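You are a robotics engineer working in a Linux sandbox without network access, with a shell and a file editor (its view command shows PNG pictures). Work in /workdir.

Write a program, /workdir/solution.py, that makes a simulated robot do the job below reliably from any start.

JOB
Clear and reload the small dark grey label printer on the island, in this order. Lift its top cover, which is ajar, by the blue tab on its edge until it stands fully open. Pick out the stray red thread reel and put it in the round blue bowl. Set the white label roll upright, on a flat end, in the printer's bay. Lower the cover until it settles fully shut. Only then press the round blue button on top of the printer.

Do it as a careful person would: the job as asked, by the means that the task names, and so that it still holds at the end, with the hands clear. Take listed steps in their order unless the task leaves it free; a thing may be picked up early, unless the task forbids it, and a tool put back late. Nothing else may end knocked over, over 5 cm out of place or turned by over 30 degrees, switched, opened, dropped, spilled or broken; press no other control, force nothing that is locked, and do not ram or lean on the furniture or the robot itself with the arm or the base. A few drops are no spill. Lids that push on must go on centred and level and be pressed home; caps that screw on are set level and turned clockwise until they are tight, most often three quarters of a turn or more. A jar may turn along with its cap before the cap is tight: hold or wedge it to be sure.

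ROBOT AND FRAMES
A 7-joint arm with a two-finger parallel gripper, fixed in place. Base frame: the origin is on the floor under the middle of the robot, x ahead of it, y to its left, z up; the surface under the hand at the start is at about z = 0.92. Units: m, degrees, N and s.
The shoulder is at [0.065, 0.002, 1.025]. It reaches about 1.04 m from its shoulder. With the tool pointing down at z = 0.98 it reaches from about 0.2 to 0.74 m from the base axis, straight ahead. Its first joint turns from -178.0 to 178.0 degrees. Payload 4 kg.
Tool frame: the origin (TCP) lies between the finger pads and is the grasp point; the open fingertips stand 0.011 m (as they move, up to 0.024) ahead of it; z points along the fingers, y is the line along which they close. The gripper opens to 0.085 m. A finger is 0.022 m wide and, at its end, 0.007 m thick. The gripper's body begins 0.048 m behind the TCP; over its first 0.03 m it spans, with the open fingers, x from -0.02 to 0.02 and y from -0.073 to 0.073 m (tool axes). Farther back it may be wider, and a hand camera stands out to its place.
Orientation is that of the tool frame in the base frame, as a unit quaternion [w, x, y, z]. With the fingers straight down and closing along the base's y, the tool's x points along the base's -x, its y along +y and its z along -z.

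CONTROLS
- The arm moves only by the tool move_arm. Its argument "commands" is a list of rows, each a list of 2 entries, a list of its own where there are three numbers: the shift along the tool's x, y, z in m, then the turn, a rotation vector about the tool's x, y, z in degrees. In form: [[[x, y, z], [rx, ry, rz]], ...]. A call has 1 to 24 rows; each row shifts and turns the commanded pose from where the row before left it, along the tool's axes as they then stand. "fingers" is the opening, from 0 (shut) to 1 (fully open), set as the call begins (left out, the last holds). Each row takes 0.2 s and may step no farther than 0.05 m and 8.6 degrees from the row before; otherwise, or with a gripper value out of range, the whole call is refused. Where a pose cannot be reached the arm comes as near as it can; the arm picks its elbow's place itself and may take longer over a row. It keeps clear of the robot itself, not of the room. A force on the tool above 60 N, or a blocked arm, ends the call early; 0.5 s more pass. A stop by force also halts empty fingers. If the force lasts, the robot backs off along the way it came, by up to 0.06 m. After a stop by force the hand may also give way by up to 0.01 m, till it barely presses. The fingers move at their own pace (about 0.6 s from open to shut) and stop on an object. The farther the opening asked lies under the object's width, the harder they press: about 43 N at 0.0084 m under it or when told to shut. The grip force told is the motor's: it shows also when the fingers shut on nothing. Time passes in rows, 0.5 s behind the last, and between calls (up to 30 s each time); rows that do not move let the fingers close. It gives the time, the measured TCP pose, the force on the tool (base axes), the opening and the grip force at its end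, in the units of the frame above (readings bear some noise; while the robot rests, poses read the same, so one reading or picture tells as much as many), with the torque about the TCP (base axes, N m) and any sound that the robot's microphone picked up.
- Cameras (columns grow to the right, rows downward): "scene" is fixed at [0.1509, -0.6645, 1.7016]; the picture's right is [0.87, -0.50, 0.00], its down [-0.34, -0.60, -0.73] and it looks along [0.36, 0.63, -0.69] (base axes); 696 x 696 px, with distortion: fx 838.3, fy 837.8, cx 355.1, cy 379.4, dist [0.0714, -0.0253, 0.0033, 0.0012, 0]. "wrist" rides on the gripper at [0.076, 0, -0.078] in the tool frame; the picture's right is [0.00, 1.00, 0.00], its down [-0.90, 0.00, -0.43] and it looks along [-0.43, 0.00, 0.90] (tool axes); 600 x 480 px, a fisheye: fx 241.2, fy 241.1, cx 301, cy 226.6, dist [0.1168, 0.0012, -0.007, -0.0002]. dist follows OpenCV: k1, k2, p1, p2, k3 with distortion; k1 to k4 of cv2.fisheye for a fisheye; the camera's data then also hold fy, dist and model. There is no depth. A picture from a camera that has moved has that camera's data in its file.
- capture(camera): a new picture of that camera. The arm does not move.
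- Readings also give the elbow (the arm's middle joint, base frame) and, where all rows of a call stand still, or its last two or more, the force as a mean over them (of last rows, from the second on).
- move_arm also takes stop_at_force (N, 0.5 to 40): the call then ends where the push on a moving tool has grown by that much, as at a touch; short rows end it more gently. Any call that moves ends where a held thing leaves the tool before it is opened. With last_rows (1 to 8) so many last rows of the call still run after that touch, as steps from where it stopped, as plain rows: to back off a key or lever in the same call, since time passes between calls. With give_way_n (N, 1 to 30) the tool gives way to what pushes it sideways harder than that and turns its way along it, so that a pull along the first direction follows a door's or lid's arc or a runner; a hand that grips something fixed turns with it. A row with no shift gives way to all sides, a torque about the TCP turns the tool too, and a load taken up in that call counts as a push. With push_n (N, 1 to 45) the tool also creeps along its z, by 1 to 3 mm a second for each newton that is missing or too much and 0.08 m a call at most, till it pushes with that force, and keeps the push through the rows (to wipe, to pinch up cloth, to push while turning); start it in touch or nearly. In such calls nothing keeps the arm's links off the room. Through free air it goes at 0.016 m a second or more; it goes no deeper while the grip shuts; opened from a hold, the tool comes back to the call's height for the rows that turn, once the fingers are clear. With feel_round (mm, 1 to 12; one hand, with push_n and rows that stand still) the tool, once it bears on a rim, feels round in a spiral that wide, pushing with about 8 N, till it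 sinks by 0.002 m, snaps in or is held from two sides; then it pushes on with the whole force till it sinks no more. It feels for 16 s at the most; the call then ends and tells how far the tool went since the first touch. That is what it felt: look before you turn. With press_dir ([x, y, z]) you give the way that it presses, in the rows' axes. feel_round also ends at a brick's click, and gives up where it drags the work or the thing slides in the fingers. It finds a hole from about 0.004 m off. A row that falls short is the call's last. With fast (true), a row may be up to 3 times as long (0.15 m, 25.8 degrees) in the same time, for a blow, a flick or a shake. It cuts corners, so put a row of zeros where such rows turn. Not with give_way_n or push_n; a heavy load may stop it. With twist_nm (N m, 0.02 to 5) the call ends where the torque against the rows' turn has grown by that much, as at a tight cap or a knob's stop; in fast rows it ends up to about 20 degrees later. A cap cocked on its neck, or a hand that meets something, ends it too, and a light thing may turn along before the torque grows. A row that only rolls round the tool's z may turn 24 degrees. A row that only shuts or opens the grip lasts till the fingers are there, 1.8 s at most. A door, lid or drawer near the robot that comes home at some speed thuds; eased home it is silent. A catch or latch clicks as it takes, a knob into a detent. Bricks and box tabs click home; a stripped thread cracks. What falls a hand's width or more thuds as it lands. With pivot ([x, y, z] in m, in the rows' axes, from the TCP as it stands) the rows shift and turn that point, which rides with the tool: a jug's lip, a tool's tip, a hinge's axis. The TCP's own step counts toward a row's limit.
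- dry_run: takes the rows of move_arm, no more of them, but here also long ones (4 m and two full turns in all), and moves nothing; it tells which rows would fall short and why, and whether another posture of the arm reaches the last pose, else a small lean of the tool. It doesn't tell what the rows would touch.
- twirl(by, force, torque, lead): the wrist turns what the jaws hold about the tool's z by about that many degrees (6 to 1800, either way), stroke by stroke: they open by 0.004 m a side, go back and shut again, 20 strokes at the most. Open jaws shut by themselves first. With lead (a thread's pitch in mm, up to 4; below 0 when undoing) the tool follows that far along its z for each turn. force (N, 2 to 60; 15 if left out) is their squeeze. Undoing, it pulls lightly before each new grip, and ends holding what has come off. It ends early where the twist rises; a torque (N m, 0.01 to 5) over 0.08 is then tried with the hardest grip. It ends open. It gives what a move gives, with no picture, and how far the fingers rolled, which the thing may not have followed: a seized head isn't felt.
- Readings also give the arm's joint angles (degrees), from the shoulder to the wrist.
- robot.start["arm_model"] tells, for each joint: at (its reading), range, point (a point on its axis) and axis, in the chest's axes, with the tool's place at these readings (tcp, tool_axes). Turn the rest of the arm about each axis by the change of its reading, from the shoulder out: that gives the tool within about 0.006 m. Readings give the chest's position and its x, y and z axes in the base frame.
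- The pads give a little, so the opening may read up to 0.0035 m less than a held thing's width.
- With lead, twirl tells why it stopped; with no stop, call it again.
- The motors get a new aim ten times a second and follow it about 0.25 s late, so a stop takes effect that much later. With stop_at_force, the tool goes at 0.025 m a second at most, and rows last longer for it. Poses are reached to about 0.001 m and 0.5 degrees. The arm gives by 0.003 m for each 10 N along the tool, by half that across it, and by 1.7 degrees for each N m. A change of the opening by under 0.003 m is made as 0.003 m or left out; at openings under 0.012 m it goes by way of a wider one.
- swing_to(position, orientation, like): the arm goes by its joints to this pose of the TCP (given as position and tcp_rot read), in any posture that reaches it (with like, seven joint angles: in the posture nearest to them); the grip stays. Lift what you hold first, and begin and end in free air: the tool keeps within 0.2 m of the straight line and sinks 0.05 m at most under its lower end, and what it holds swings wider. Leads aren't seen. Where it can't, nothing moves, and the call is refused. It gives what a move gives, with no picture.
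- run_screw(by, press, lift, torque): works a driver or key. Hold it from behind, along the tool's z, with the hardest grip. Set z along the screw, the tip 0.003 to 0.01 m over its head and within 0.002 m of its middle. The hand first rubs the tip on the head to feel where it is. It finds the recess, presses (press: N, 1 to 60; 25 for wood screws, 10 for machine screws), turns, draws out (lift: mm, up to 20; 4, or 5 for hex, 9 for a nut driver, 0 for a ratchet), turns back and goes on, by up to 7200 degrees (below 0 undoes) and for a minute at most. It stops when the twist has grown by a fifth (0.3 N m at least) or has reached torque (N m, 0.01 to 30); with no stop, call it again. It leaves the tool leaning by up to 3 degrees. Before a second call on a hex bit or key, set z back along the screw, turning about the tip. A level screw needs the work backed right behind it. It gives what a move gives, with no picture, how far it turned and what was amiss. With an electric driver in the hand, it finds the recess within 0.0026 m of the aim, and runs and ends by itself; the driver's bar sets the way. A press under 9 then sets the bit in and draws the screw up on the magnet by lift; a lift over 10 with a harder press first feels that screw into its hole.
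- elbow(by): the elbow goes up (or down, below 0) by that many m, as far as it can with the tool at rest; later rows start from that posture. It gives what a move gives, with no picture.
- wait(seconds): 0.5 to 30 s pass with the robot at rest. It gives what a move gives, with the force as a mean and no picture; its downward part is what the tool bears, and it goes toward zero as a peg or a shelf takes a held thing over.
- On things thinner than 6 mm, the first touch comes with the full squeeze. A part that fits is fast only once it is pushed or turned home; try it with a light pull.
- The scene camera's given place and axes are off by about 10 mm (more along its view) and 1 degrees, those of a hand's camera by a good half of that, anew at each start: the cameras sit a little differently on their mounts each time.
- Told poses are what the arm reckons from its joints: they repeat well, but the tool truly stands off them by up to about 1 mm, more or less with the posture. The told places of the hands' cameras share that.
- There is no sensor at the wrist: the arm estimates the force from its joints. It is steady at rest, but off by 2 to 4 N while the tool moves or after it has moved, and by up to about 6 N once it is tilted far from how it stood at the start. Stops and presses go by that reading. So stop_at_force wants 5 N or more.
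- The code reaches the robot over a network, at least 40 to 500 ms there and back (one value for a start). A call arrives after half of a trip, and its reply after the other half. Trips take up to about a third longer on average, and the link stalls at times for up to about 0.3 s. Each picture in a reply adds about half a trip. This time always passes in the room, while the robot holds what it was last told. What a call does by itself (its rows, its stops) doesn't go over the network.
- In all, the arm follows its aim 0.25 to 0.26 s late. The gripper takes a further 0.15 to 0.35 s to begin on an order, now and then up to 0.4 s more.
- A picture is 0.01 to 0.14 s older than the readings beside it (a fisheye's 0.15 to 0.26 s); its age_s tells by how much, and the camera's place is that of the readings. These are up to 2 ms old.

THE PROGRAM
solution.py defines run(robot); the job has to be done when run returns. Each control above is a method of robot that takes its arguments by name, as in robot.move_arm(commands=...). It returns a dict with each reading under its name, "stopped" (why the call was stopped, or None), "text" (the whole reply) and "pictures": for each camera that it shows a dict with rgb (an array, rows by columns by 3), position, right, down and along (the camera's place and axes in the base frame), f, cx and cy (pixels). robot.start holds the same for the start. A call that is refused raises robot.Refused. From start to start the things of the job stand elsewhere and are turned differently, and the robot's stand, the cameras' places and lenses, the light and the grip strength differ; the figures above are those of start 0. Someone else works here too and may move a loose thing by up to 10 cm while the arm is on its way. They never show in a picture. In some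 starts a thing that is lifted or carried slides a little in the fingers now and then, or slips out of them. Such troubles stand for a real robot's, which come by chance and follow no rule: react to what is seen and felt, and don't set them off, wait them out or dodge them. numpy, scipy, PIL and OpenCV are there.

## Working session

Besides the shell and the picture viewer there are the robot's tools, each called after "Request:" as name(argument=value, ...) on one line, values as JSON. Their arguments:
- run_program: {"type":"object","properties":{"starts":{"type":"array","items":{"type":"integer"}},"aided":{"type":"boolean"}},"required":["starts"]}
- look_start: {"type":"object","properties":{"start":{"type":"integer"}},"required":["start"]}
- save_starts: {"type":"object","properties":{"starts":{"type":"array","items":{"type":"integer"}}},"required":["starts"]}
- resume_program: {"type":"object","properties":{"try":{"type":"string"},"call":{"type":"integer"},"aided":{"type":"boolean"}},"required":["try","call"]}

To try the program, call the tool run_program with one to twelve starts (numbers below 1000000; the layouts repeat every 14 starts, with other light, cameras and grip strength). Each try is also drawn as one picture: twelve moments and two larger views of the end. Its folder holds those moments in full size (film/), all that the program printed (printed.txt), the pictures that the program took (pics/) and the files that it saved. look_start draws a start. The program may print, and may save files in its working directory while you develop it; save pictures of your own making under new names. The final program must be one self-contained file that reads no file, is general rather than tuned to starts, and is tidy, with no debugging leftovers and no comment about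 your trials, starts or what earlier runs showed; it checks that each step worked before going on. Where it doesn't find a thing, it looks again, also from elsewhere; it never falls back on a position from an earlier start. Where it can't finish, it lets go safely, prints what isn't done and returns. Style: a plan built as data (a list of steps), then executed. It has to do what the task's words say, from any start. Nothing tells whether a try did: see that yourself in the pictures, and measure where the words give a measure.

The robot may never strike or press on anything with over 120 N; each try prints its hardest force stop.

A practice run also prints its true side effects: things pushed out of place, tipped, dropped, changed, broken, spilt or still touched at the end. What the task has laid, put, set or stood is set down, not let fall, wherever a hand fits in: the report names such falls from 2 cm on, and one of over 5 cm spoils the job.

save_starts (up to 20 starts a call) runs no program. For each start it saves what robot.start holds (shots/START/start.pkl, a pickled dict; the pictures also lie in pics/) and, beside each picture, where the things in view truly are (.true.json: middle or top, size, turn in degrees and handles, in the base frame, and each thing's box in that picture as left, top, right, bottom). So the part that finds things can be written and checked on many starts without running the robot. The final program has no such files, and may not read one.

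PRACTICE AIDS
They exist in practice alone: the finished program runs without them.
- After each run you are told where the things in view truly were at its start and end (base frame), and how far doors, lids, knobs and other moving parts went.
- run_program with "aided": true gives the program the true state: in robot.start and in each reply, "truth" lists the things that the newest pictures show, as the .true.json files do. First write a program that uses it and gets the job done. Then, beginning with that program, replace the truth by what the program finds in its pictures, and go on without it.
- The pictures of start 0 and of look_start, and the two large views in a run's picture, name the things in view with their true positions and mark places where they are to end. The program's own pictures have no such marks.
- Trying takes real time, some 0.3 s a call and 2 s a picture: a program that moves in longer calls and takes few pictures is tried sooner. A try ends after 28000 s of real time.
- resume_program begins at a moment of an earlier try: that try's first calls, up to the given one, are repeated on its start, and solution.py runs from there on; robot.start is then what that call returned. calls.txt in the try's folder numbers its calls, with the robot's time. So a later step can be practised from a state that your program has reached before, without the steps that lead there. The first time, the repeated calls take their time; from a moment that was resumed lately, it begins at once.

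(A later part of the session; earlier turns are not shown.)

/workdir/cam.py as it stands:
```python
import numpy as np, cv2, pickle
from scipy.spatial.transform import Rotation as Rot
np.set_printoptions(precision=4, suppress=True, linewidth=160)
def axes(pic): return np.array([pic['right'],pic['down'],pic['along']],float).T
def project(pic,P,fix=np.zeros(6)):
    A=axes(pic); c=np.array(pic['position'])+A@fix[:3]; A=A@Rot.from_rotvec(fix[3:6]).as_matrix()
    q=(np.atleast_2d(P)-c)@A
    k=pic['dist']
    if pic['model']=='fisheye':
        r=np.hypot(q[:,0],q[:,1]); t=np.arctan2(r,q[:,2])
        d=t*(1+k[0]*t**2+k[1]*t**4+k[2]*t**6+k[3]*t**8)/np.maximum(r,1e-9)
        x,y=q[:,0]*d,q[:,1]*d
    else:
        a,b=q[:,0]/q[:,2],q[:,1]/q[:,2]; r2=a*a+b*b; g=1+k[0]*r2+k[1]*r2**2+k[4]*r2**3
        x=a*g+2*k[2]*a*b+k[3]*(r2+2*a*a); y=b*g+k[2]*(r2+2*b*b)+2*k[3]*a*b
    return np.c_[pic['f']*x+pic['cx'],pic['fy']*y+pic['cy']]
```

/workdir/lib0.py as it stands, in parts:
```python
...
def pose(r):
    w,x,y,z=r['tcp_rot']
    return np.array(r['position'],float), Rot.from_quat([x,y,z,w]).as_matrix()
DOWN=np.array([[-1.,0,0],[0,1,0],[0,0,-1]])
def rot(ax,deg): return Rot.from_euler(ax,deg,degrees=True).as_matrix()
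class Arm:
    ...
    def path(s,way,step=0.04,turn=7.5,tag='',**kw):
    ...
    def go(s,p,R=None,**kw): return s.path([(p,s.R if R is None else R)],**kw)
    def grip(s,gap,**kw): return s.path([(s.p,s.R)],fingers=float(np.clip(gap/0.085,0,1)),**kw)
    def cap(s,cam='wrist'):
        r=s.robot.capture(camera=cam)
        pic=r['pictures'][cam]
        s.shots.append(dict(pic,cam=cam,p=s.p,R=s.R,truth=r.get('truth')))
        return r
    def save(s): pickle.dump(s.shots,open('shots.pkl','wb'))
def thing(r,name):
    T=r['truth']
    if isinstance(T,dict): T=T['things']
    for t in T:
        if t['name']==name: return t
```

View /workdir/my/s.png

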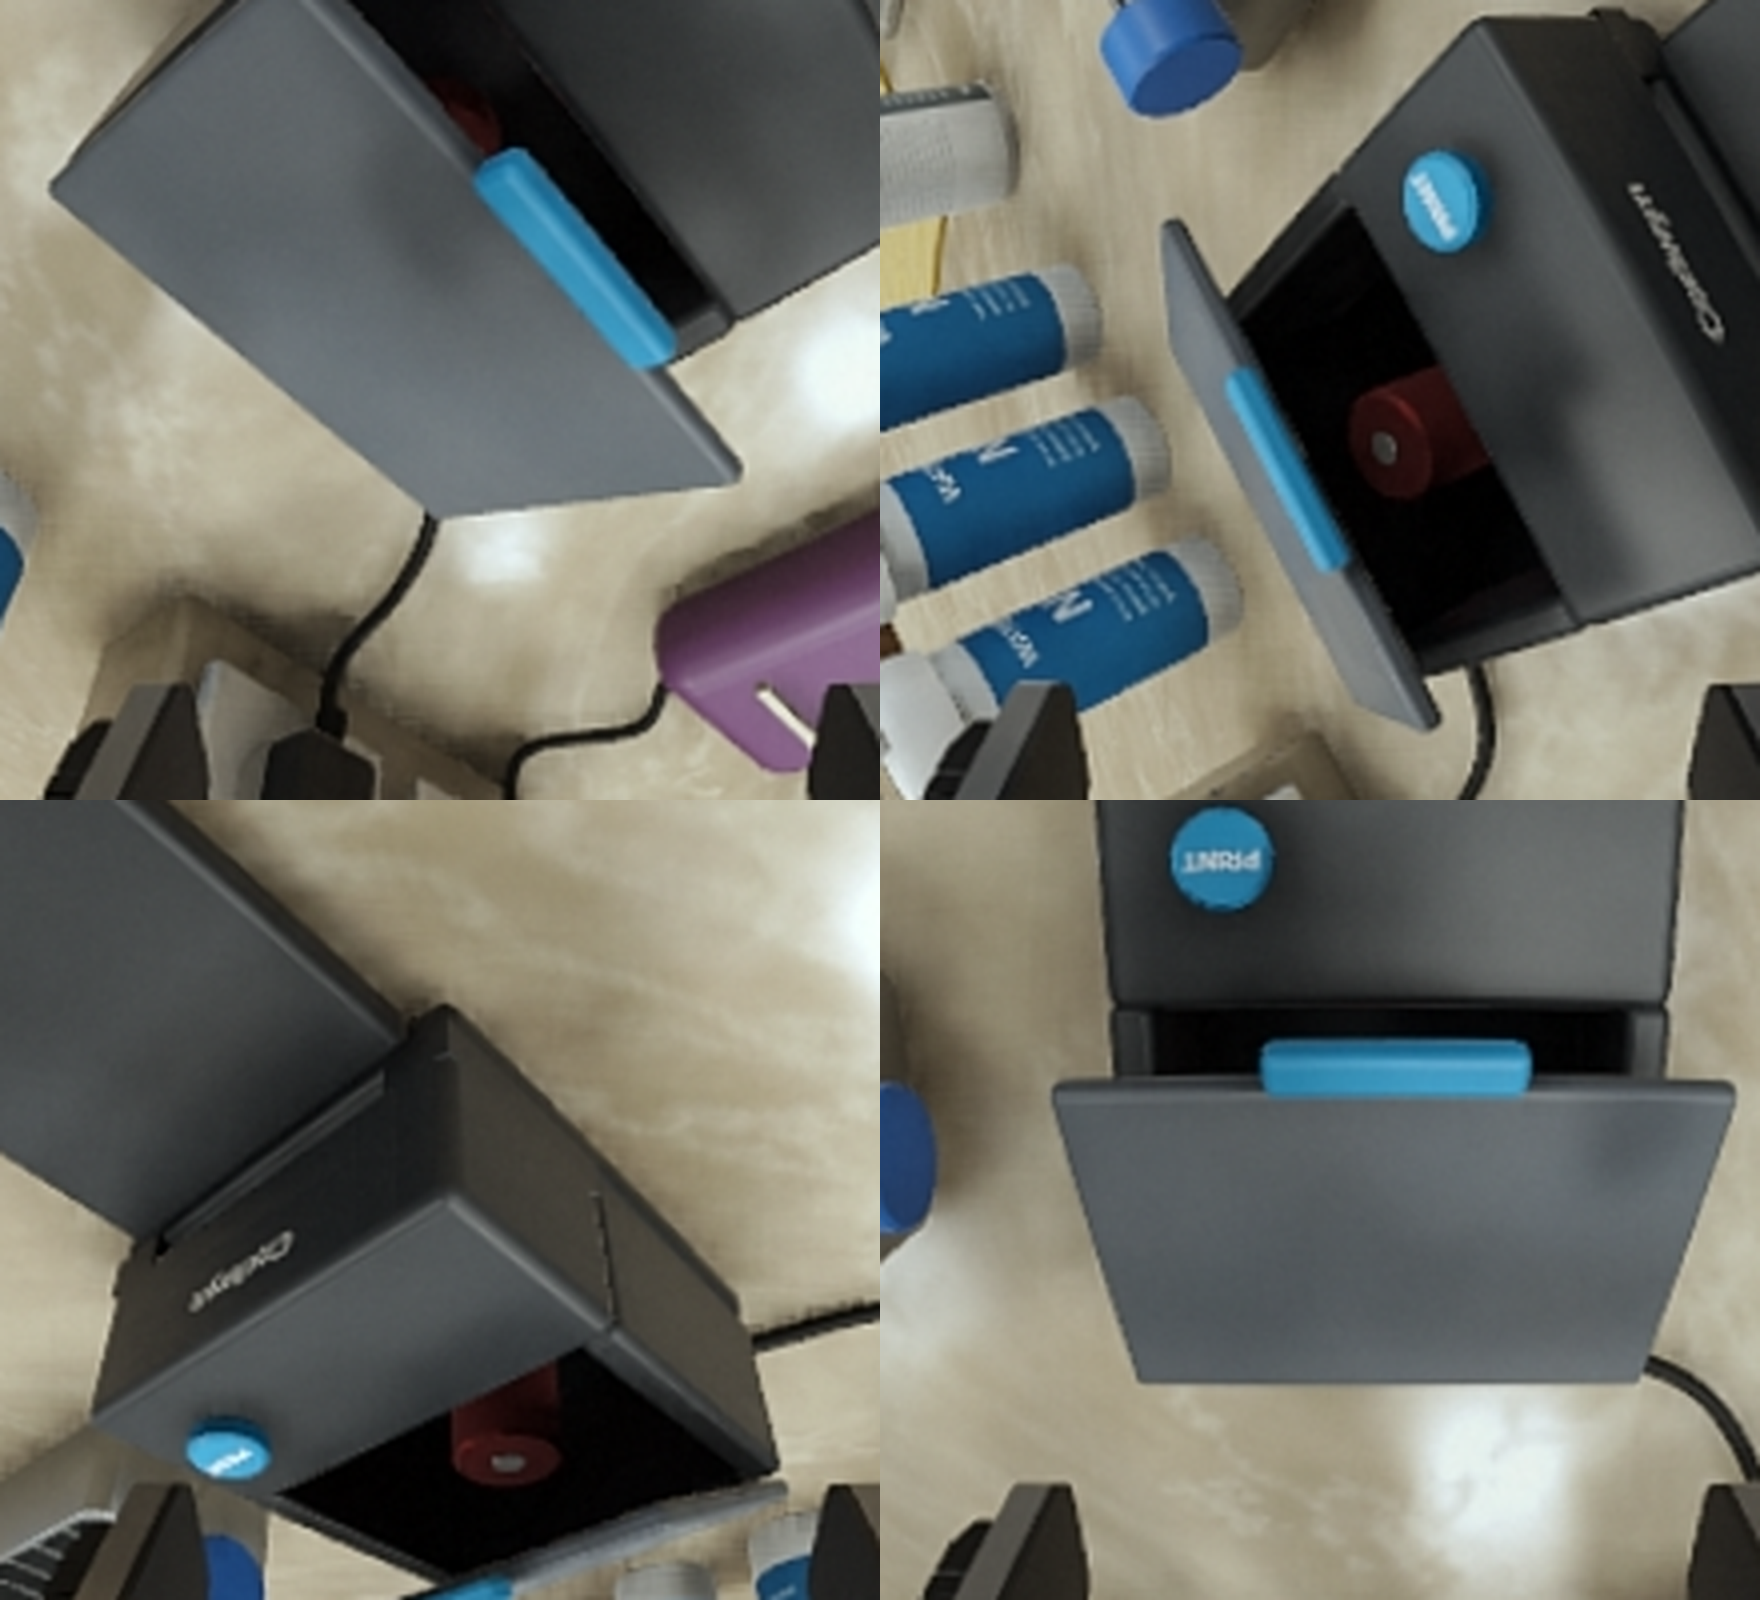

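```bash
cd /workdir; python3 - <<'E'
from cam import *
S=[s for s in pickle.load(open('runs/002_start0/shots.pkl','rb')) if s['cam']=='wrist']
fix=np.load('my/fix0.npy')
piv=np.array([0.6,0.0905,0.983])
def box(lo,hi,R=np.eye(3),o=piv):
    import itertools
    C=np.array(list(itertools.product(*zip(lo,hi))))
    E=[(i,j) for i in range(8) for j in range(i) if bin(i^j).count('1')==1]
    return [np.linspace(C[i],C[j],12)@R.T+o for i,j in E]
Rl=Rot.from_euler('y',25,degrees=True).as_matrix()
L=box([-0.08,-0.055,-0.002],[0,0.055,0.002],Rl)+box([-0.087,-0.02,-0.002],[-0.079,0.02,0.004],Rl)+box([-0.13,-0.055,-0.063],[0,0.055,-0.003])+box([-0.08,-0.047,-0.051],[-0.006,0.047,-0.003])
out=[]
for s in [S[2],S[4],S[5],S[1]]:
    k=4
    im=cv2.resize(s['rgb'][100:320,180:410],None,fx=k,fy=k,interpolation=cv2.INTER_CUBIC)
    for l in L:
        u=(project(s,l,fix)-[180,100]+0.5)*k-0.5
        cv2.polylines(im,[np.round(u*8).astype(np.int32)],False,(255,255,0),1,cv2.LINE_AA,3)
    out.append(im)
cv2.imwrite('my/s.png',np.vstack([np.hstack(out[:2]),np.hstack(out[2:])])[...,::-1])
E
```

```text
(no output)
```

View /workdir/my/s.png

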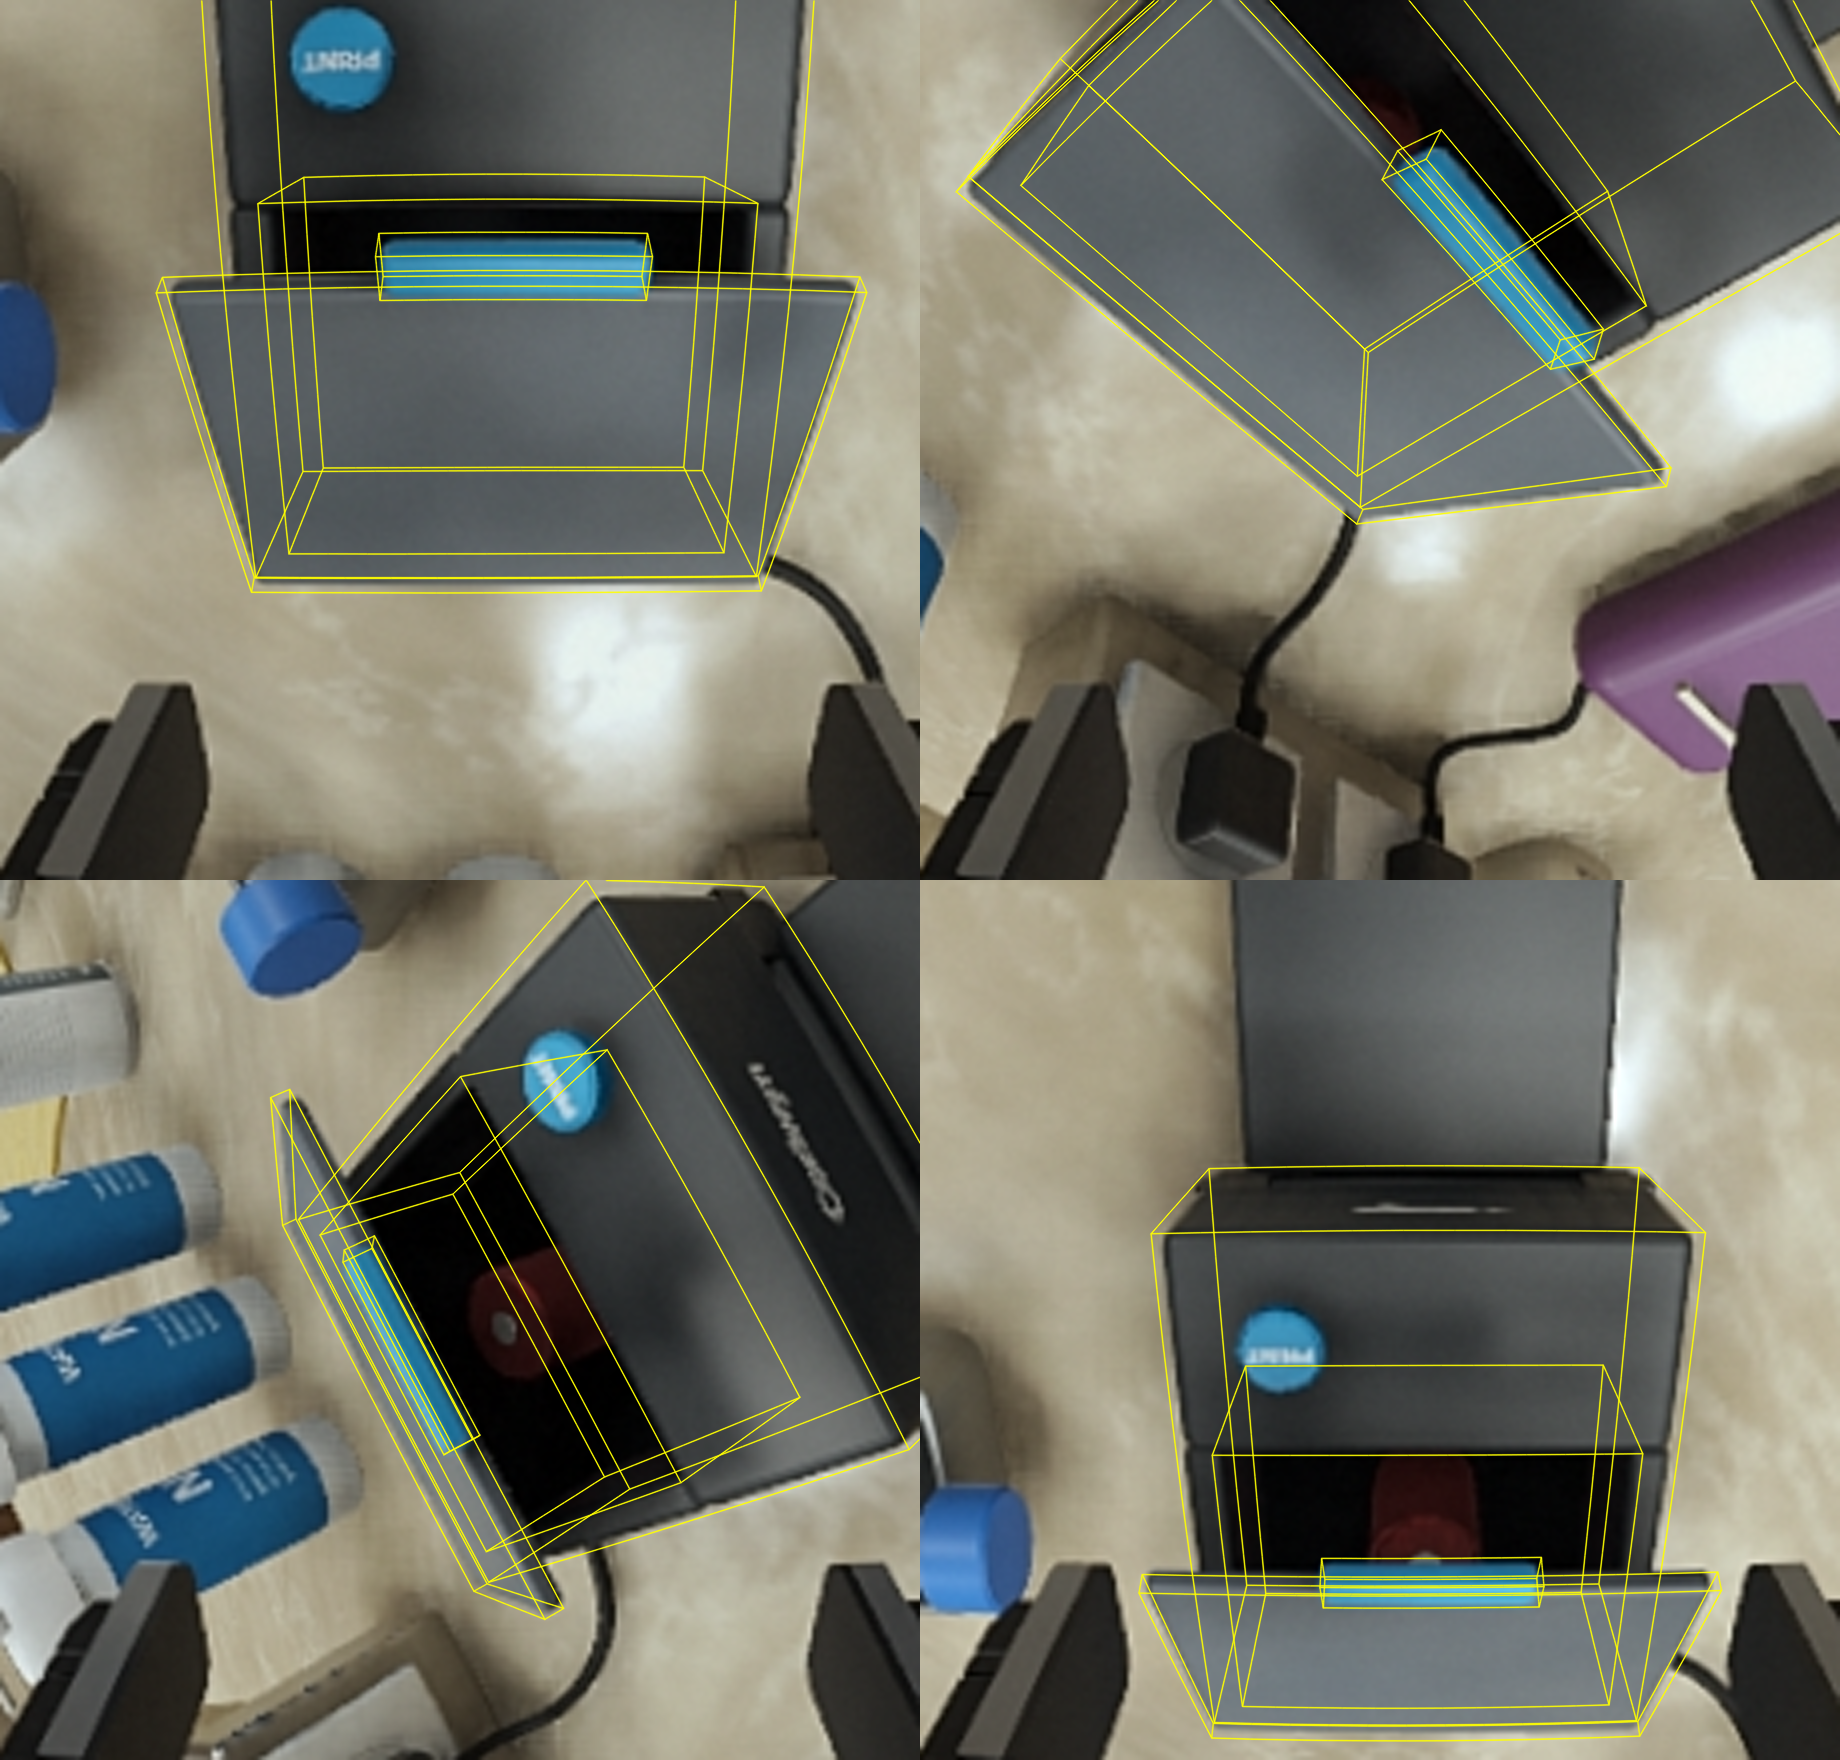

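```bash
cd /workdir; cat > exp2.py <<'E'
def ext(g):
    y=0.037-(0.0854-g)/2
    return 0.011+np.sqrt(0.0575**2-y*y)-0.044
def run(robot):
    a=Arm(robot)
    piv=np.array(thing(robot.start,'printer lid')['pivot'])
    def q(R):
        x,y,z,w=Rot.from_matrix(R).as_quat(); return [float(w),float(x),float(y),float(z)]
    a.go([a.p[0],a.p[1],1.24])
    p=np.array([0.42,0.08,1.24])
    r=robot.swing_to(position=list(p),orientation=q(DOWN),like=[45,5,45,72,0,100,170]); print(r['text'])
    a.p,a.R=pose(r)
    a.go(piv+[-0.10,0,0.12],DOWN); a.cap()
    SIDE=rot('z',-90)@DOWN
    def at(th,pitch,rad=0.079,gap=0.014,n=0.001):
        t=np.radians(th); R=rot('y',pitch-90)@SIDE
        tip=piv+rad*np.array([-np.cos(t),0,np.sin(t)])+n*np.array([np.sin(t),0,np.cos(t)])
        return tip-R[:,2]*ext(gap),R
    def lid(tag):
        r=a.cap(); t=thing(r,'printer lid'); print('   lid',tag,t and t['now'])
    pit=lambda th: np.interp(th,[25,110],[45,86])
    p,R=at(25,45)
    a.go(p-R[:,2]*0.04,R,fingers=0.016/0.085); lid('pre')
    a.go(p,R,step=0.01); lid('in')
    for t0,t1 in [(25,45),(45,70),(70,95),(95,108),(108,113)]:
        a.path([at(t,pit(t)) for t in np.linspace(t0,t1,6)[1:]],tag=f'open{t1}'); lid(t1)
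    a.cap('scene')
    a.path([at(110,86)])
    a.go(a.p-a.R[:,2]*0.04,step=0.01); lid('out')
    robot.wait(seconds=3); lid('later')
    a.go(piv+[-0.043,0,0.13],DOWN,fingers=0.05/0.085); lid('above')
    a.go(piv+[-0.043,0,0.05],DOWN); lid('above2')
    a.go(np.r_[piv[:2]+[-0.043,0],0.952+0.024],DOWN,step=0.01); lid('at reel'); a.cap('scene')
    a.grip(0.02); a.grip(0.02); lid('grip')
    a.go(piv+[-0.043,0,0.05],DOWN,step=0.015); lid('lifted')
    a.go(np.r_[piv[:2]+[-0.043,0],0.952+0.024],DOWN,step=0.01); a.grip(0.05);a.grip(0.05)
    a.go(piv+[-0.043,0,0.13],DOWN)
    p,R=at(110,86)
    a.go(p-R[:,2]*0.04,R,fingers=0.016/0.085); lid('pre')
    a.go(p,R,step=0.01); lid('in')
    for t0,t1 in [(110,90),(90,60),(60,30),(30,12)]:
        a.path([at(t,pit(t)) for t in np.linspace(t0,t1,7)[1:]],tag=f'shut{t1}'); lid(t1)
    a.go(a.p+[-0.03,0,0.012],step=0.005); lid('out')
    robot.wait(seconds=3); lid('later')
    a.go(piv+[-0.081,0,0.08],DOWN,fingers=0); lid('above')
    r=a.go(piv+[-0.081,0,0.024],DOWN,step=0.004,stop_at_force=8); print(r['text']); lid('pressed')
    a.go(piv+[-0.081,0,0.08],DOWN); lid('above')
    a.go(piv+[-0.106,-0.03,0.045],DOWN); lid('above')
    r=a.go(piv+[-0.106,-0.03,0.018],DOWN,step=0.002,stop_at_force=15); print(r['text']); r=a.cap(); print(thing(r,'print button'))
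    r=a.go(piv+[-0.106,-0.03,0.1],DOWN,fingers=1); print(r['text']); robot.wait(seconds=3); lid('end'); a.cap('scene')
    a.save()
E
cat lib0.py exp2.py > solution.py
```

```text
(no output)
```

Request:
run_program(starts=[2], aided=true)

```text
start 2: the program ran to its end; ended at 93 s after 70 calls; force stops 0; side effects: none; picture: runs/003_start2/film.png
truly, at the start (base frame, m): printer lid middle [0.612, 0.09, 1.001], turned to 25.0 degrees (shut 0.0, open 110.0); red thread reel middle [0.607, 0.09, 0.952], turned 0.0 degrees; dessert coupe middle [0.6, -0.37, 0.948], turned 0.0 degrees; label roll middle [0.47, -0.11, 0.94], turned 114.0 degrees; print button middle [0.544, 0.06, 0.984], slid to -0.0 (shut 0.0, open 0.003); ejector knob middle [0.6, -0.056, 0.978], turned to 0.0 degrees (shut 0.0, open 360.0); label printer middle [0.54, 0.09, 0.95], turned -90.0 degrees; ice maker module middle [0.6, -0.17, 0.945], turned 90.0 degrees; right module screw middle [0.63, -0.222, 0.977], turned to -0.0 degrees (shut 0.0, open 1080.0); module cover middle [0.604, -0.255, 0.972], turned to -0.0 degrees (shut 0.0, open 120.0); left module screw middle [0.63, -0.288, 0.977], turned to -0.0 degrees (shut 0.0, open 1080.0)
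truly, at the end (base frame, m): printer lid middle [0.608, 0.09, 0.983], turned to -0.0 degrees (shut 0.0, open 110.0); dessert coupe middle [0.6, -0.37, 0.948], turned 0.0 degrees; label roll middle [0.47, -0.11, 0.94], turned 114.0 degrees; print button middle [0.544, 0.06, 0.984], slid to -0.0 (shut 0.0, open 0.003); label printer middle [0.54, 0.09, 0.95], turned -90.0 degrees; ejector knob middle [0.6, -0.056, 0.978], turned to 0.0 degrees (shut 0.0, open 360.0); label printer cord middle [0.711, 0.185, 0.928]; new water filter middle [0.82, 0.09, 1.005], turned 0.0 degrees; new water filter middle [0.82, 0.02, 1.005], turned 0.0 degrees; label printer plug middle [0.778, 0.22, 0.99], turned -90.0 degrees; ice maker module middle [0.6, -0.17, 0.945], turned 90.0 degrees; battery charger middle [0.6, 0.32, 0.94], turned -90.0 degrees; new water filter middle [0.82, -0.05, 1.005], turned 0.0 degrees; right module screw middle [0.63, -0.222, 0.977], turned to -0.0 degrees (shut 0.0, open 1080.0); module cover middle [0.604, -0.255, 0.972], turned to -0.0 degrees (shut 0.0, open 120.0); steel polish middle [0.82, -0.15, 1.02], turned -90.0 degrees
truly, parts that move: printer lid turns from 0 (shut) to 110 (open) degrees: 25 at the start, -0 to 110 on the way, -0 at the end; print button slides from 0 (shut) to 3 (open) mm: -0 at the start, -0 to 3 on the way, -0 at the end; ejector knob turns from 0 (shut) to 360 (open) degrees: 0 at the start, 0 to 0 on the way, 0 at the end; right module screw turns from 0 (shut) to 1080 (open) degrees: -0 at the start, -0 to -0 on the way, -0 at the end; module cover turns from 0 (shut) to 120 (open) degrees: -0 at the start, -0 to -0 on the way, -0 at the end; left module screw turns from 0 (shut) to 1080 (open) degrees: -0 at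 the start, -0 to -0 on the way, -0 at the end
mmanded pose now lies on the row's line, as far along as the tool got []
clock: 79.7
position: [0.5696, 0.0899, 1.0134]
tcp_rot: [-0.001, 0.001, 1.0, 0.0]
force: [-1.3, -1.0, 1.5]
moment: [0.12, -0.17, -0.01]
finger_gap: 0.0
grip_force: 25.6
joint angles: [5.5, 30.4, -7.7, 71.9, 4.0, 78.0, 167.0]
elbow: [0.272, 0.015, 1.3879]
joints allow a turn about the tool's z of: [360.0, -10.0]
chest position: [-0.0, -0.0001, 1.0248]
chest axes: [[1.0, 0.0, 0.0], [0.0, 1.0, 0.0], [0.0, 0.0, 1.0]]
heard: click
stopped in row 15: the force on the tool changed by as much as was asked; the commanded pose now lies on the row's line, as far along as the tool got
   lid pressed -0.0
 t 81.3 p [0.5687 0.0897 1.0627] err [-0.3 -0.3 -0.3] rerr [0. 0. 0.] F [0.0, 0.6, 1.1] M [0.0, -0.04, -0.05] gap 0.0 29.3 q [5.4, 29.3, -8.2, 64.7, 4.0, 86.3, 167.2] stop None []
   lid above -0.0
 t 82.7 p [0.5434 0.06   1.0278] err [-0.6  0.  -0.2] rerr [ 0.11  0.   -0.11] F [-0.9, -0.4, 0.4] M [0.06, -0.12, -0.14] gap 0.0 29.0 q [1.5, 25.7, -8.5, 76.9, 3.7, 77.6, 169.9] stop None []
   lid above -0.0
 t 86.6 p [0.5439 0.0601 1.0082] err [-0.1  0.1  7.2] rerr [ 0.   -0.23 -0.11] F [-3.2, 0.7, 13.3] M [-0.03, -0.13, -0.1] gap 0.0 26.0 q [1.5, 26.4, -8.7, 79.5, 4.1, 74.1, 169.6] stop None []
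clock: 86.6
position: [0.5439, 0.0601, 1.0082]
tcp_rot: [0.002, 0.001, 1.0, 0.0]
force: [-3.2, 0.7, 13.3]
moment: [-0.03, -0.13, -0.1]
finger_gap: 0.0
grip_force: 26.0
joint angles: [1.5, 26.4, -8.7, 79.5, 4.1, 74.1, 169.6]
elbow: [0.2471, -0.0012, 1.4021]
joints allow a turn about the tool's z of: [360.0, -10.0]
chest position: [-0.0003, -0.0001, 1.0248]
chest axes: [[1.0, 0.0, 0.0003], [0.0, 1.0, 0.0], [-0.0003, 0.0, 1.0]]
heard: click
{'name': 'print button', 'centre': [0.544, 0.06, 0.981], 'moves': 'slides', 'axis': [0.0, 0.0, -1.0], 'now': 0.003, 'shut_open': [0.0, 0.003]}
 t 88.2 p [0.5436 0.0592 1.0831] err [-0.4 -0.8  0.1] rerr [ 0.   -0.34 -0.11] F [-1.1, 0.2, -1.0] M [-0.05, -0.22, -0.05] gap 0.0853 0.0 q [1.2, 24.5, -9.5, 68.8, 4.0, 86.7, 169.9] stop None []
clock: 88.2
position: [0.5436, 0.0592, 1.0831]
tcp_rot: [0.003, 0.001, 1.0, 0.0]
force: [-1.1, 0.2, -1.0]
moment: [-0.05, -0.22, -0.05]
finger_gap: 0.0853
grip_force: 0.0
joint angles: [1.2, 24.5, -9.5, 68.8, 4.0, 86.7, 169.9]
elbow: [0.2329, -0.0018, 1.4079]
joints allow a turn about the tool's z of: [360.0, -10.0]
chest position: [0.0001, -0.0001, 1.0248]
chest axes: [[1.0, 0.0, -0.0001], [0.0, 1.0, 0.0], [0.0001, 0.0, 1.0]]
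   lid end -0.0
```

```bash
cd /workdir; grep -vE "^(chest|clock|tcp_rot|position|force|moment|finger_gap|grip_force|elbow|joint)" runs/003_start2/printed.txt | cut -c1-260 | head -70; python3 - <<'E'
import pickle
from PIL import Image
S=[s for s in pickle.load(open('runs/003_start2/shots.pkl','rb'))]
W=[s for s in S if s['cam']=='wrist']
print(len(W))
im=Image.new('RGB',(6*330,5*300))
for k,s in enumerate(W[:30]): im.paste(Image.fromarray(s['rgb'][100:400,135:465]),((k%6)*330,(k//6)*300))
im.save('my/s.png')
E
```

```text
 t 1.0 p [0.3769 0.0003 1.2405] err [ 0.  -0.6  0.5] rerr [ 0.23 -0.11  0.  ] F [-0.7, 0.5, -0.3] M [0.03, -0.02, -0.15] gap 0.0853 0.0 q [112.2, -22.2, 75.3, 69.3, 23.6, 114.5, 152.3] stop None []
 t 7.0 p [0.5499 0.0896 1.1033] err [-0.1 -0.4  0.3] rerr [0.11 0.11 0.  ] F [-0.5, 0.1, 1.0] M [0.03, -0.18, 0.22] gap 0.0853 0.1 q [19.9, 26.1, 17.4, 62.7, -7.6, 92.3, 175.6] stop None []
 t 11.5 p [0.5332 0.0899 1.0633] err [-0.0263 -0.1     0.4089] rerr [-0.06  0.28  0.15] F [0.2, 1.0, -0.1] M [0.19, -0.01, -0.03] gap 0.0155 0.1 q [34.8, -0.3, 15.7, 121.3, 40.9, 20.6, 37.4] stop None []
   lid pre 25.0
 t 13.3 p [0.5612 0.0894 1.0349] err [-0.3106 -0.6     0.2931] rerr [-0.21  0.28  0.09] F [-0.9, 0.9, -0.1] M [0.27, -0.03, -0.03] gap 0.0155 0.0 q [33.4, 5.9, 17.7, 121.0, 44.7, 14.0, 33.7] stop None []
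   lid in 25.0
open45 t 15.3 p [0.581  0.0898 1.0601] err [ 0.3218 -0.2     0.5612] rerr [ 0.15  0.02 -0.21] F [-0.7, 0.6, -0.1] M [0.15, -0.19, -0.18] gap 0.0155 0.2 q [20.4, 9.0, 6.8, 105.0, 13.2, 32.4, 66.8] stop None []
   lid 45 41.2
open70 t 17.4 p [0.6145 0.0899 1.0817] err [ 0.2626 -0.1     1.6328] rerr [ 0.02  0.12 -0.08] F [-1.5, 0.0, 2.1] M [-0.1, -0.06, -0.03] gap 0.0155 0.3 q [14.9, 18.3, 4.7, 82.3, 3.3, 56.7, 78.0] stop None []
   lid 70 65.1
open95 t 19.4 p [0.6532 0.0899 1.0895] err [ 0.0892 -0.1     3.8717] rerr [-0.01 -0.29  0.08] F [-1.8, 0.4, 5.6] M [-0.2, -0.15, 0.06] gap 0.0155 0.1 q [11.4, 32.2, 4.0, 55.6, -0.6, 80.8, 81.9] stop None []
   lid 95 90.0
open108 t 21.4 p [0.6731 0.0901 1.0853] err [-0.1444  0.1     3.0821] rerr [ 0.   -0.38 -0.08] F [-0.6, 0.0, 5.5] M [-0.07, -0.25, 0.04] gap 0.016 0.0 q [9.9, 42.1, 3.9, 37.5, -2.0, 95.3, 82.5] stop None []
   lid 108 105.9
open113 t 23.4 p [0.68   0.0901 1.0831] err [-0.0803  0.1     3.3452] rerr [-0.15 -0.22 -0.25] F [-1.5, -0.7, 5.7] M [-0.02, -0.24, 0.05] gap 0.016 0.0 q [9.6, 45.0, 3.9, 32.2, -2.1, 98.7, 82.4] stop None []
   lid 113 110.0
 t 25.0 p [0.6765 0.09   1.0831] err [0.2487 0.     1.7806] rerr [-0.23 -0.13 -0.25] F [0.6, 1.1, 2.4] M [-0.1, -0.16, -0.01] gap 0.016 0.1 q [9.7, 44.2, 3.9, 33.7, -2.1, 98.1, 82.4] stop None []
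 t 26.7 p [0.6733 0.0891 1.1209] err [-0.161  -0.9    -0.3219] rerr [-0.32 -0.05 -0.25] F [-1.0, 0.5, 0.1] M [-0.1, -0.07, -0.06] gap 0.0155 0.1 q [9.4, 46.7, 3.9, 21.6, -2.2, 107.9, 82.2] stop None []
   lid out 108.1
   lid later 108.1
 t 34.4 p [0.6074 0.0896 1.1137] err [ 0.4 -0.4  0.7] rerr [ 0.11 -0.11  0.  ] F [-1.1, -0.4, 1.4] M [0.17, -0.2, -0.04] gap 0.0504 0.1 q [5.2, 36.1, -10.1, 43.9, 6.0, 100.3, 167.7] stop None []
   lid above 108.1
 t 36.0 p [0.6068 0.0899 1.0332] err [-0.2 -0.1  0.2] rerr [ 0.11  0.   -0.23] F [-0.3, -0.3, 1.8] M [0.06, -0.05, -0.03] gap 0.0504 0.1 q [3.9, 35.5, -10.9, 59.8, 6.3, 85.2, 166.5] stop None []
   lid above2 108.1
 t 38.3 p [0.6066 0.0891 0.9759] err [-0.4 -0.9 -0.1] rerr [ 0.11  0.   -0.23] F [-0.5, 0.4, 1.0] M [0.05, -0.06, -0.04] gap 0.0504 0.2 q [3.2, 37.0, -11.3, 67.7, 6.9, 75.9, 165.8] stop None []
   lid at reel 108.1
 t 40.9 p [0.6069 0.0902 0.9764] err [-0.1  0.2  0.4] rerr [ 0.11  0.   -0.23] F [-0.1, 0.9, 0.4] M [-0.17, -0.08, -0.06] gap 0.028 35.8 q [3.3, 37.1, -11.3, 67.6, 6.9, 76.0, 165.7] stop None []
 t 41.9 p [0.6069 0.0902 0.9764] err [-0.1  0.2  0.4] rerr [ 0.11  0.   -0.23] F [0.0, 1.0, 0.2] M [-0.18, -0.08, -0.05] gap 0.028 35.2 q [3.3, 37.0, -11.3, 67.6, 6.9, 75.9, 165.7] stop None []
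   lid grip 108.2
 t 43.7 p [0.6073 0.0901 1.0328] err [ 0.3  0.1 -0.2] rerr [ 0.11  0.   -0.23] F [-1.3, 0.0, -1.0] M [0.01, -0.19, -0.19] gap 0.028 35.1 q [4.4, 35.5, -9.9, 59.7, 5.6, 85.2, 166.9] stop None []
   lid lifted 108.2
 t 45.9 p [0.6072 0.0892 0.9766] err [ 0.2 -0.8  0.6] rerr [ 0.11  0.   -0.23] F [1.1, -0.1, 0.8] M [0.04, 0.15, -0.03] gap 0.028 35.1 q [3.7, 37.0, -10.3, 67.6, 6.3, 75.9, 166.2] stop None []
 t 47.3 p [0.6072 0.0892 0.9765] err [ 0.2 -0.8  0.5] rerr [ 0.11  0.   -0.23] F [1.1, -0.1, 0.7] M [0.04, 0.14, -0.03] gap 0.0504 0.0 q [3.8, 37.0, -10.3, 67.6, 6.3, 76.0, 166.2] stop None []
 t 48.2 p [0.6072 0.0892 0.9766] err [ 0.2 -0.8  0.6] rerr [ 0.11  0.   -0.23] F [1.0, 0.2, 0.7] M [0.01, 0.13, -0.03] gap 0.0504 0.1 q [3.8, 37.0, -10.3, 67.5, 6.3, 76.0, 166.2] stop None []
 t 49.8 p [0.6071 0.09   1.1123] err [ 0.1  0.  -0.7] rerr [ 0.11  0.   -0.34] F [-0.6, -0.3, -0.4] M [0.03, -0.12, -0.1] gap 0.0504 0.0 q [4.7, 36.1, -11.2, 44.1, 6.6, 100.2, 167.1] stop None []
 t 53.1 p [0.6739 0.0899 1.1199] err [ 0.439  -0.1    -1.3219] rerr [ 0.09 -0.13 -0.24] F [-1.3, 1.0, 0.1] M [-0.2, -0.36, 0.01] gap 0.0164 0.1 q [9.2, 46.6, 3.5, 21.9, -2.2, 107.4, 82.3] stop None []
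   lid pre 108.2
 t 55.1 p [0.6757 0.0896 1.081 ] err [-0.5513 -0.4    -0.3194] rerr [ 0.08 -0.13  0.08] F [-0.8, 0.0, -0.1] M [0.04, -0.17, 0.02] gap 0.0164 0.0 q [10.3, 43.8, 6.3, 35.1, -4.0, 97.2, 83.5] stop None []
   lid in 108.2
shut90 t 57.4 p [0.6446 0.0895 1.0858] err [-0.6229 -0.5     0.006 ] rerr [-0.1  -0.08  0.15] F [0.2, 0.5, -0.8] M [-0.05, -0.03, -0.15] gap 0.0164 0.1 q [13.3, 29.0, 6.4, 62.1, -1.2, 75.4, 82.2] stop None []
   lid 90 90.0
shut60 t 59.6 p [0.5996 0.0903 1.0733] err [-0.2265  0.3    -0.2116] rerr [-0.08 -0.11 -0.02] F [-1.9, 0.5, 0.1] M [0.18, -0.09, 0.05] gap 0.0164 0.0 q [18.3, 13.9, 7.1, 92.3, 5.4, 46.5, 75.4] stop None []
   lid 60 61.5
shut30 t 61.9 p [0.5656 0.0895 1.0412] err [ 0.0858 -0.5    -0.193 ] rerr [ 0.   -0.02 -0.  ] F [-0.9, 0.4, 0.5] M [0.21, -0.09, 0.13] gap 0.0164 0.0 q [29.7, 6.2, 14.5, 117.5, 31.6, 17.6, 47.2] stop None []
   lid 30 31.7
shut12 t 64.1 p [0.5556 0.0902 1.0178] err [-0.0205  0.2     0.0831] rerr [ 0.14  0.36 -0.12] F [-1.3, 0.2, 0.6] M [0.22, -0.01, 0.12] gap 0.0164 0.0 q [39.7, 7.2, 24.5, 123.9, 54.6, 10.5, 22.6] stop None []
   lid 12 15.0
 t 66.5 p [0.5254 0.0898 1.0288] err [-0.2205 -0.2    -0.9169] rerr [ 0.14  0.21 -0.12] F [-0.6, 0.7, -0.2] M [0.19, -0.13, -0.13] gap 0.0164 0.2 q [42.3, 2.0, 23.6, 126.8, 56.9, 15.0, 19.7] stop None []
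   lid out 14.2
   lid later 14.2
 t 75.4 p [0.5691 0.0901 1.0627] err [ 0.1  0.1 -0.3] rerr [0.   0.11 0.11] F [-0.8, 1.1, 0.9] M [-0.18, -0.1, -0.01] gap 0.0 28.8 q [6.0, 29.3, -7.1, 64.6, 3.5, 86.4, 167.7] stop None []
   lid above 14.2
 t 79.7 p [0.5696 0.0899 1.0134] err [ 0.6 -0.1  6.4] rerr [ 0.    0.11 -0.11] F [-1.3, -1.0, 1.5] M [0.12, -0.17, -0.01] gap 0.0 25.6 q [5.5, 30.4, -7.7, 71.9, 4.0, 78.0, 167.0] stop stopped in row 15: the force on the tool changed by as much as was asked; th
heard: click
stopped in row 15: the force on the tool changed by as much as was asked; the commanded pose now lies on the row's line, as far along as the tool got
   lid pressed -0.0
 t 81.3 p [0.5687 0.0897 1.0627] err [-0.3 -0.3 -0.3] rerr [0. 0. 0.] F [0.0, 0.6, 1.1] M [0.0, -0.04, -0.05] gap 0.0 29.3 q [5.4, 29.3, -8.2, 64.7, 4.0, 86.3, 167.2] stop None []
   lid above -0.0
 t 82.7 p [0.5434 0.06   1.0278] err [-0.6  0.  -0.2] rerr [ 0.11  0.   -0.11] F [-0.9, -0.4, 0.4] M [0.06, -0.12, -0.14] gap 0.0 29.0 q [1.5, 25.7, -8.5, 76.9, 3.7, 77.6, 169.9] stop None []
   lid above -0.0
 t 86.6 p [0.5439 0.0601 1.0082] err [-0.1  0.1  7.2] rerr [ 0.   -0.23 -0.11] F [-3.2, 0.7, 13.3] M [-0.03, -0.13, -0.1] gap 0.0 26.0 q [1.5, 26.4, -8.7, 79.5, 4.1, 74.1, 169.6] stop None []
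heard: click
{'name': 'print button', 'centre': [0.544, 0.06, 0.981], 'moves': 'slides', 'axis': [0.0, 0.0, -1.0], 'now': 0.003, 'shut_open': [0.0, 0.003]}
 t 88.2 p [0.5436 0.0592 1.0831] err [-0.4 -0.8  0.1] rerr [ 0.   -0.34 -0.11] F [-1.1, 0.2, -1.0] M [-0.05, -0.22, -0.05] gap 0.0853 0.0 q [1.2, 24.5, -9.5, 68.8, 4.0, 86.7, 169.9] stop None []
   lid end -0.0
29
```

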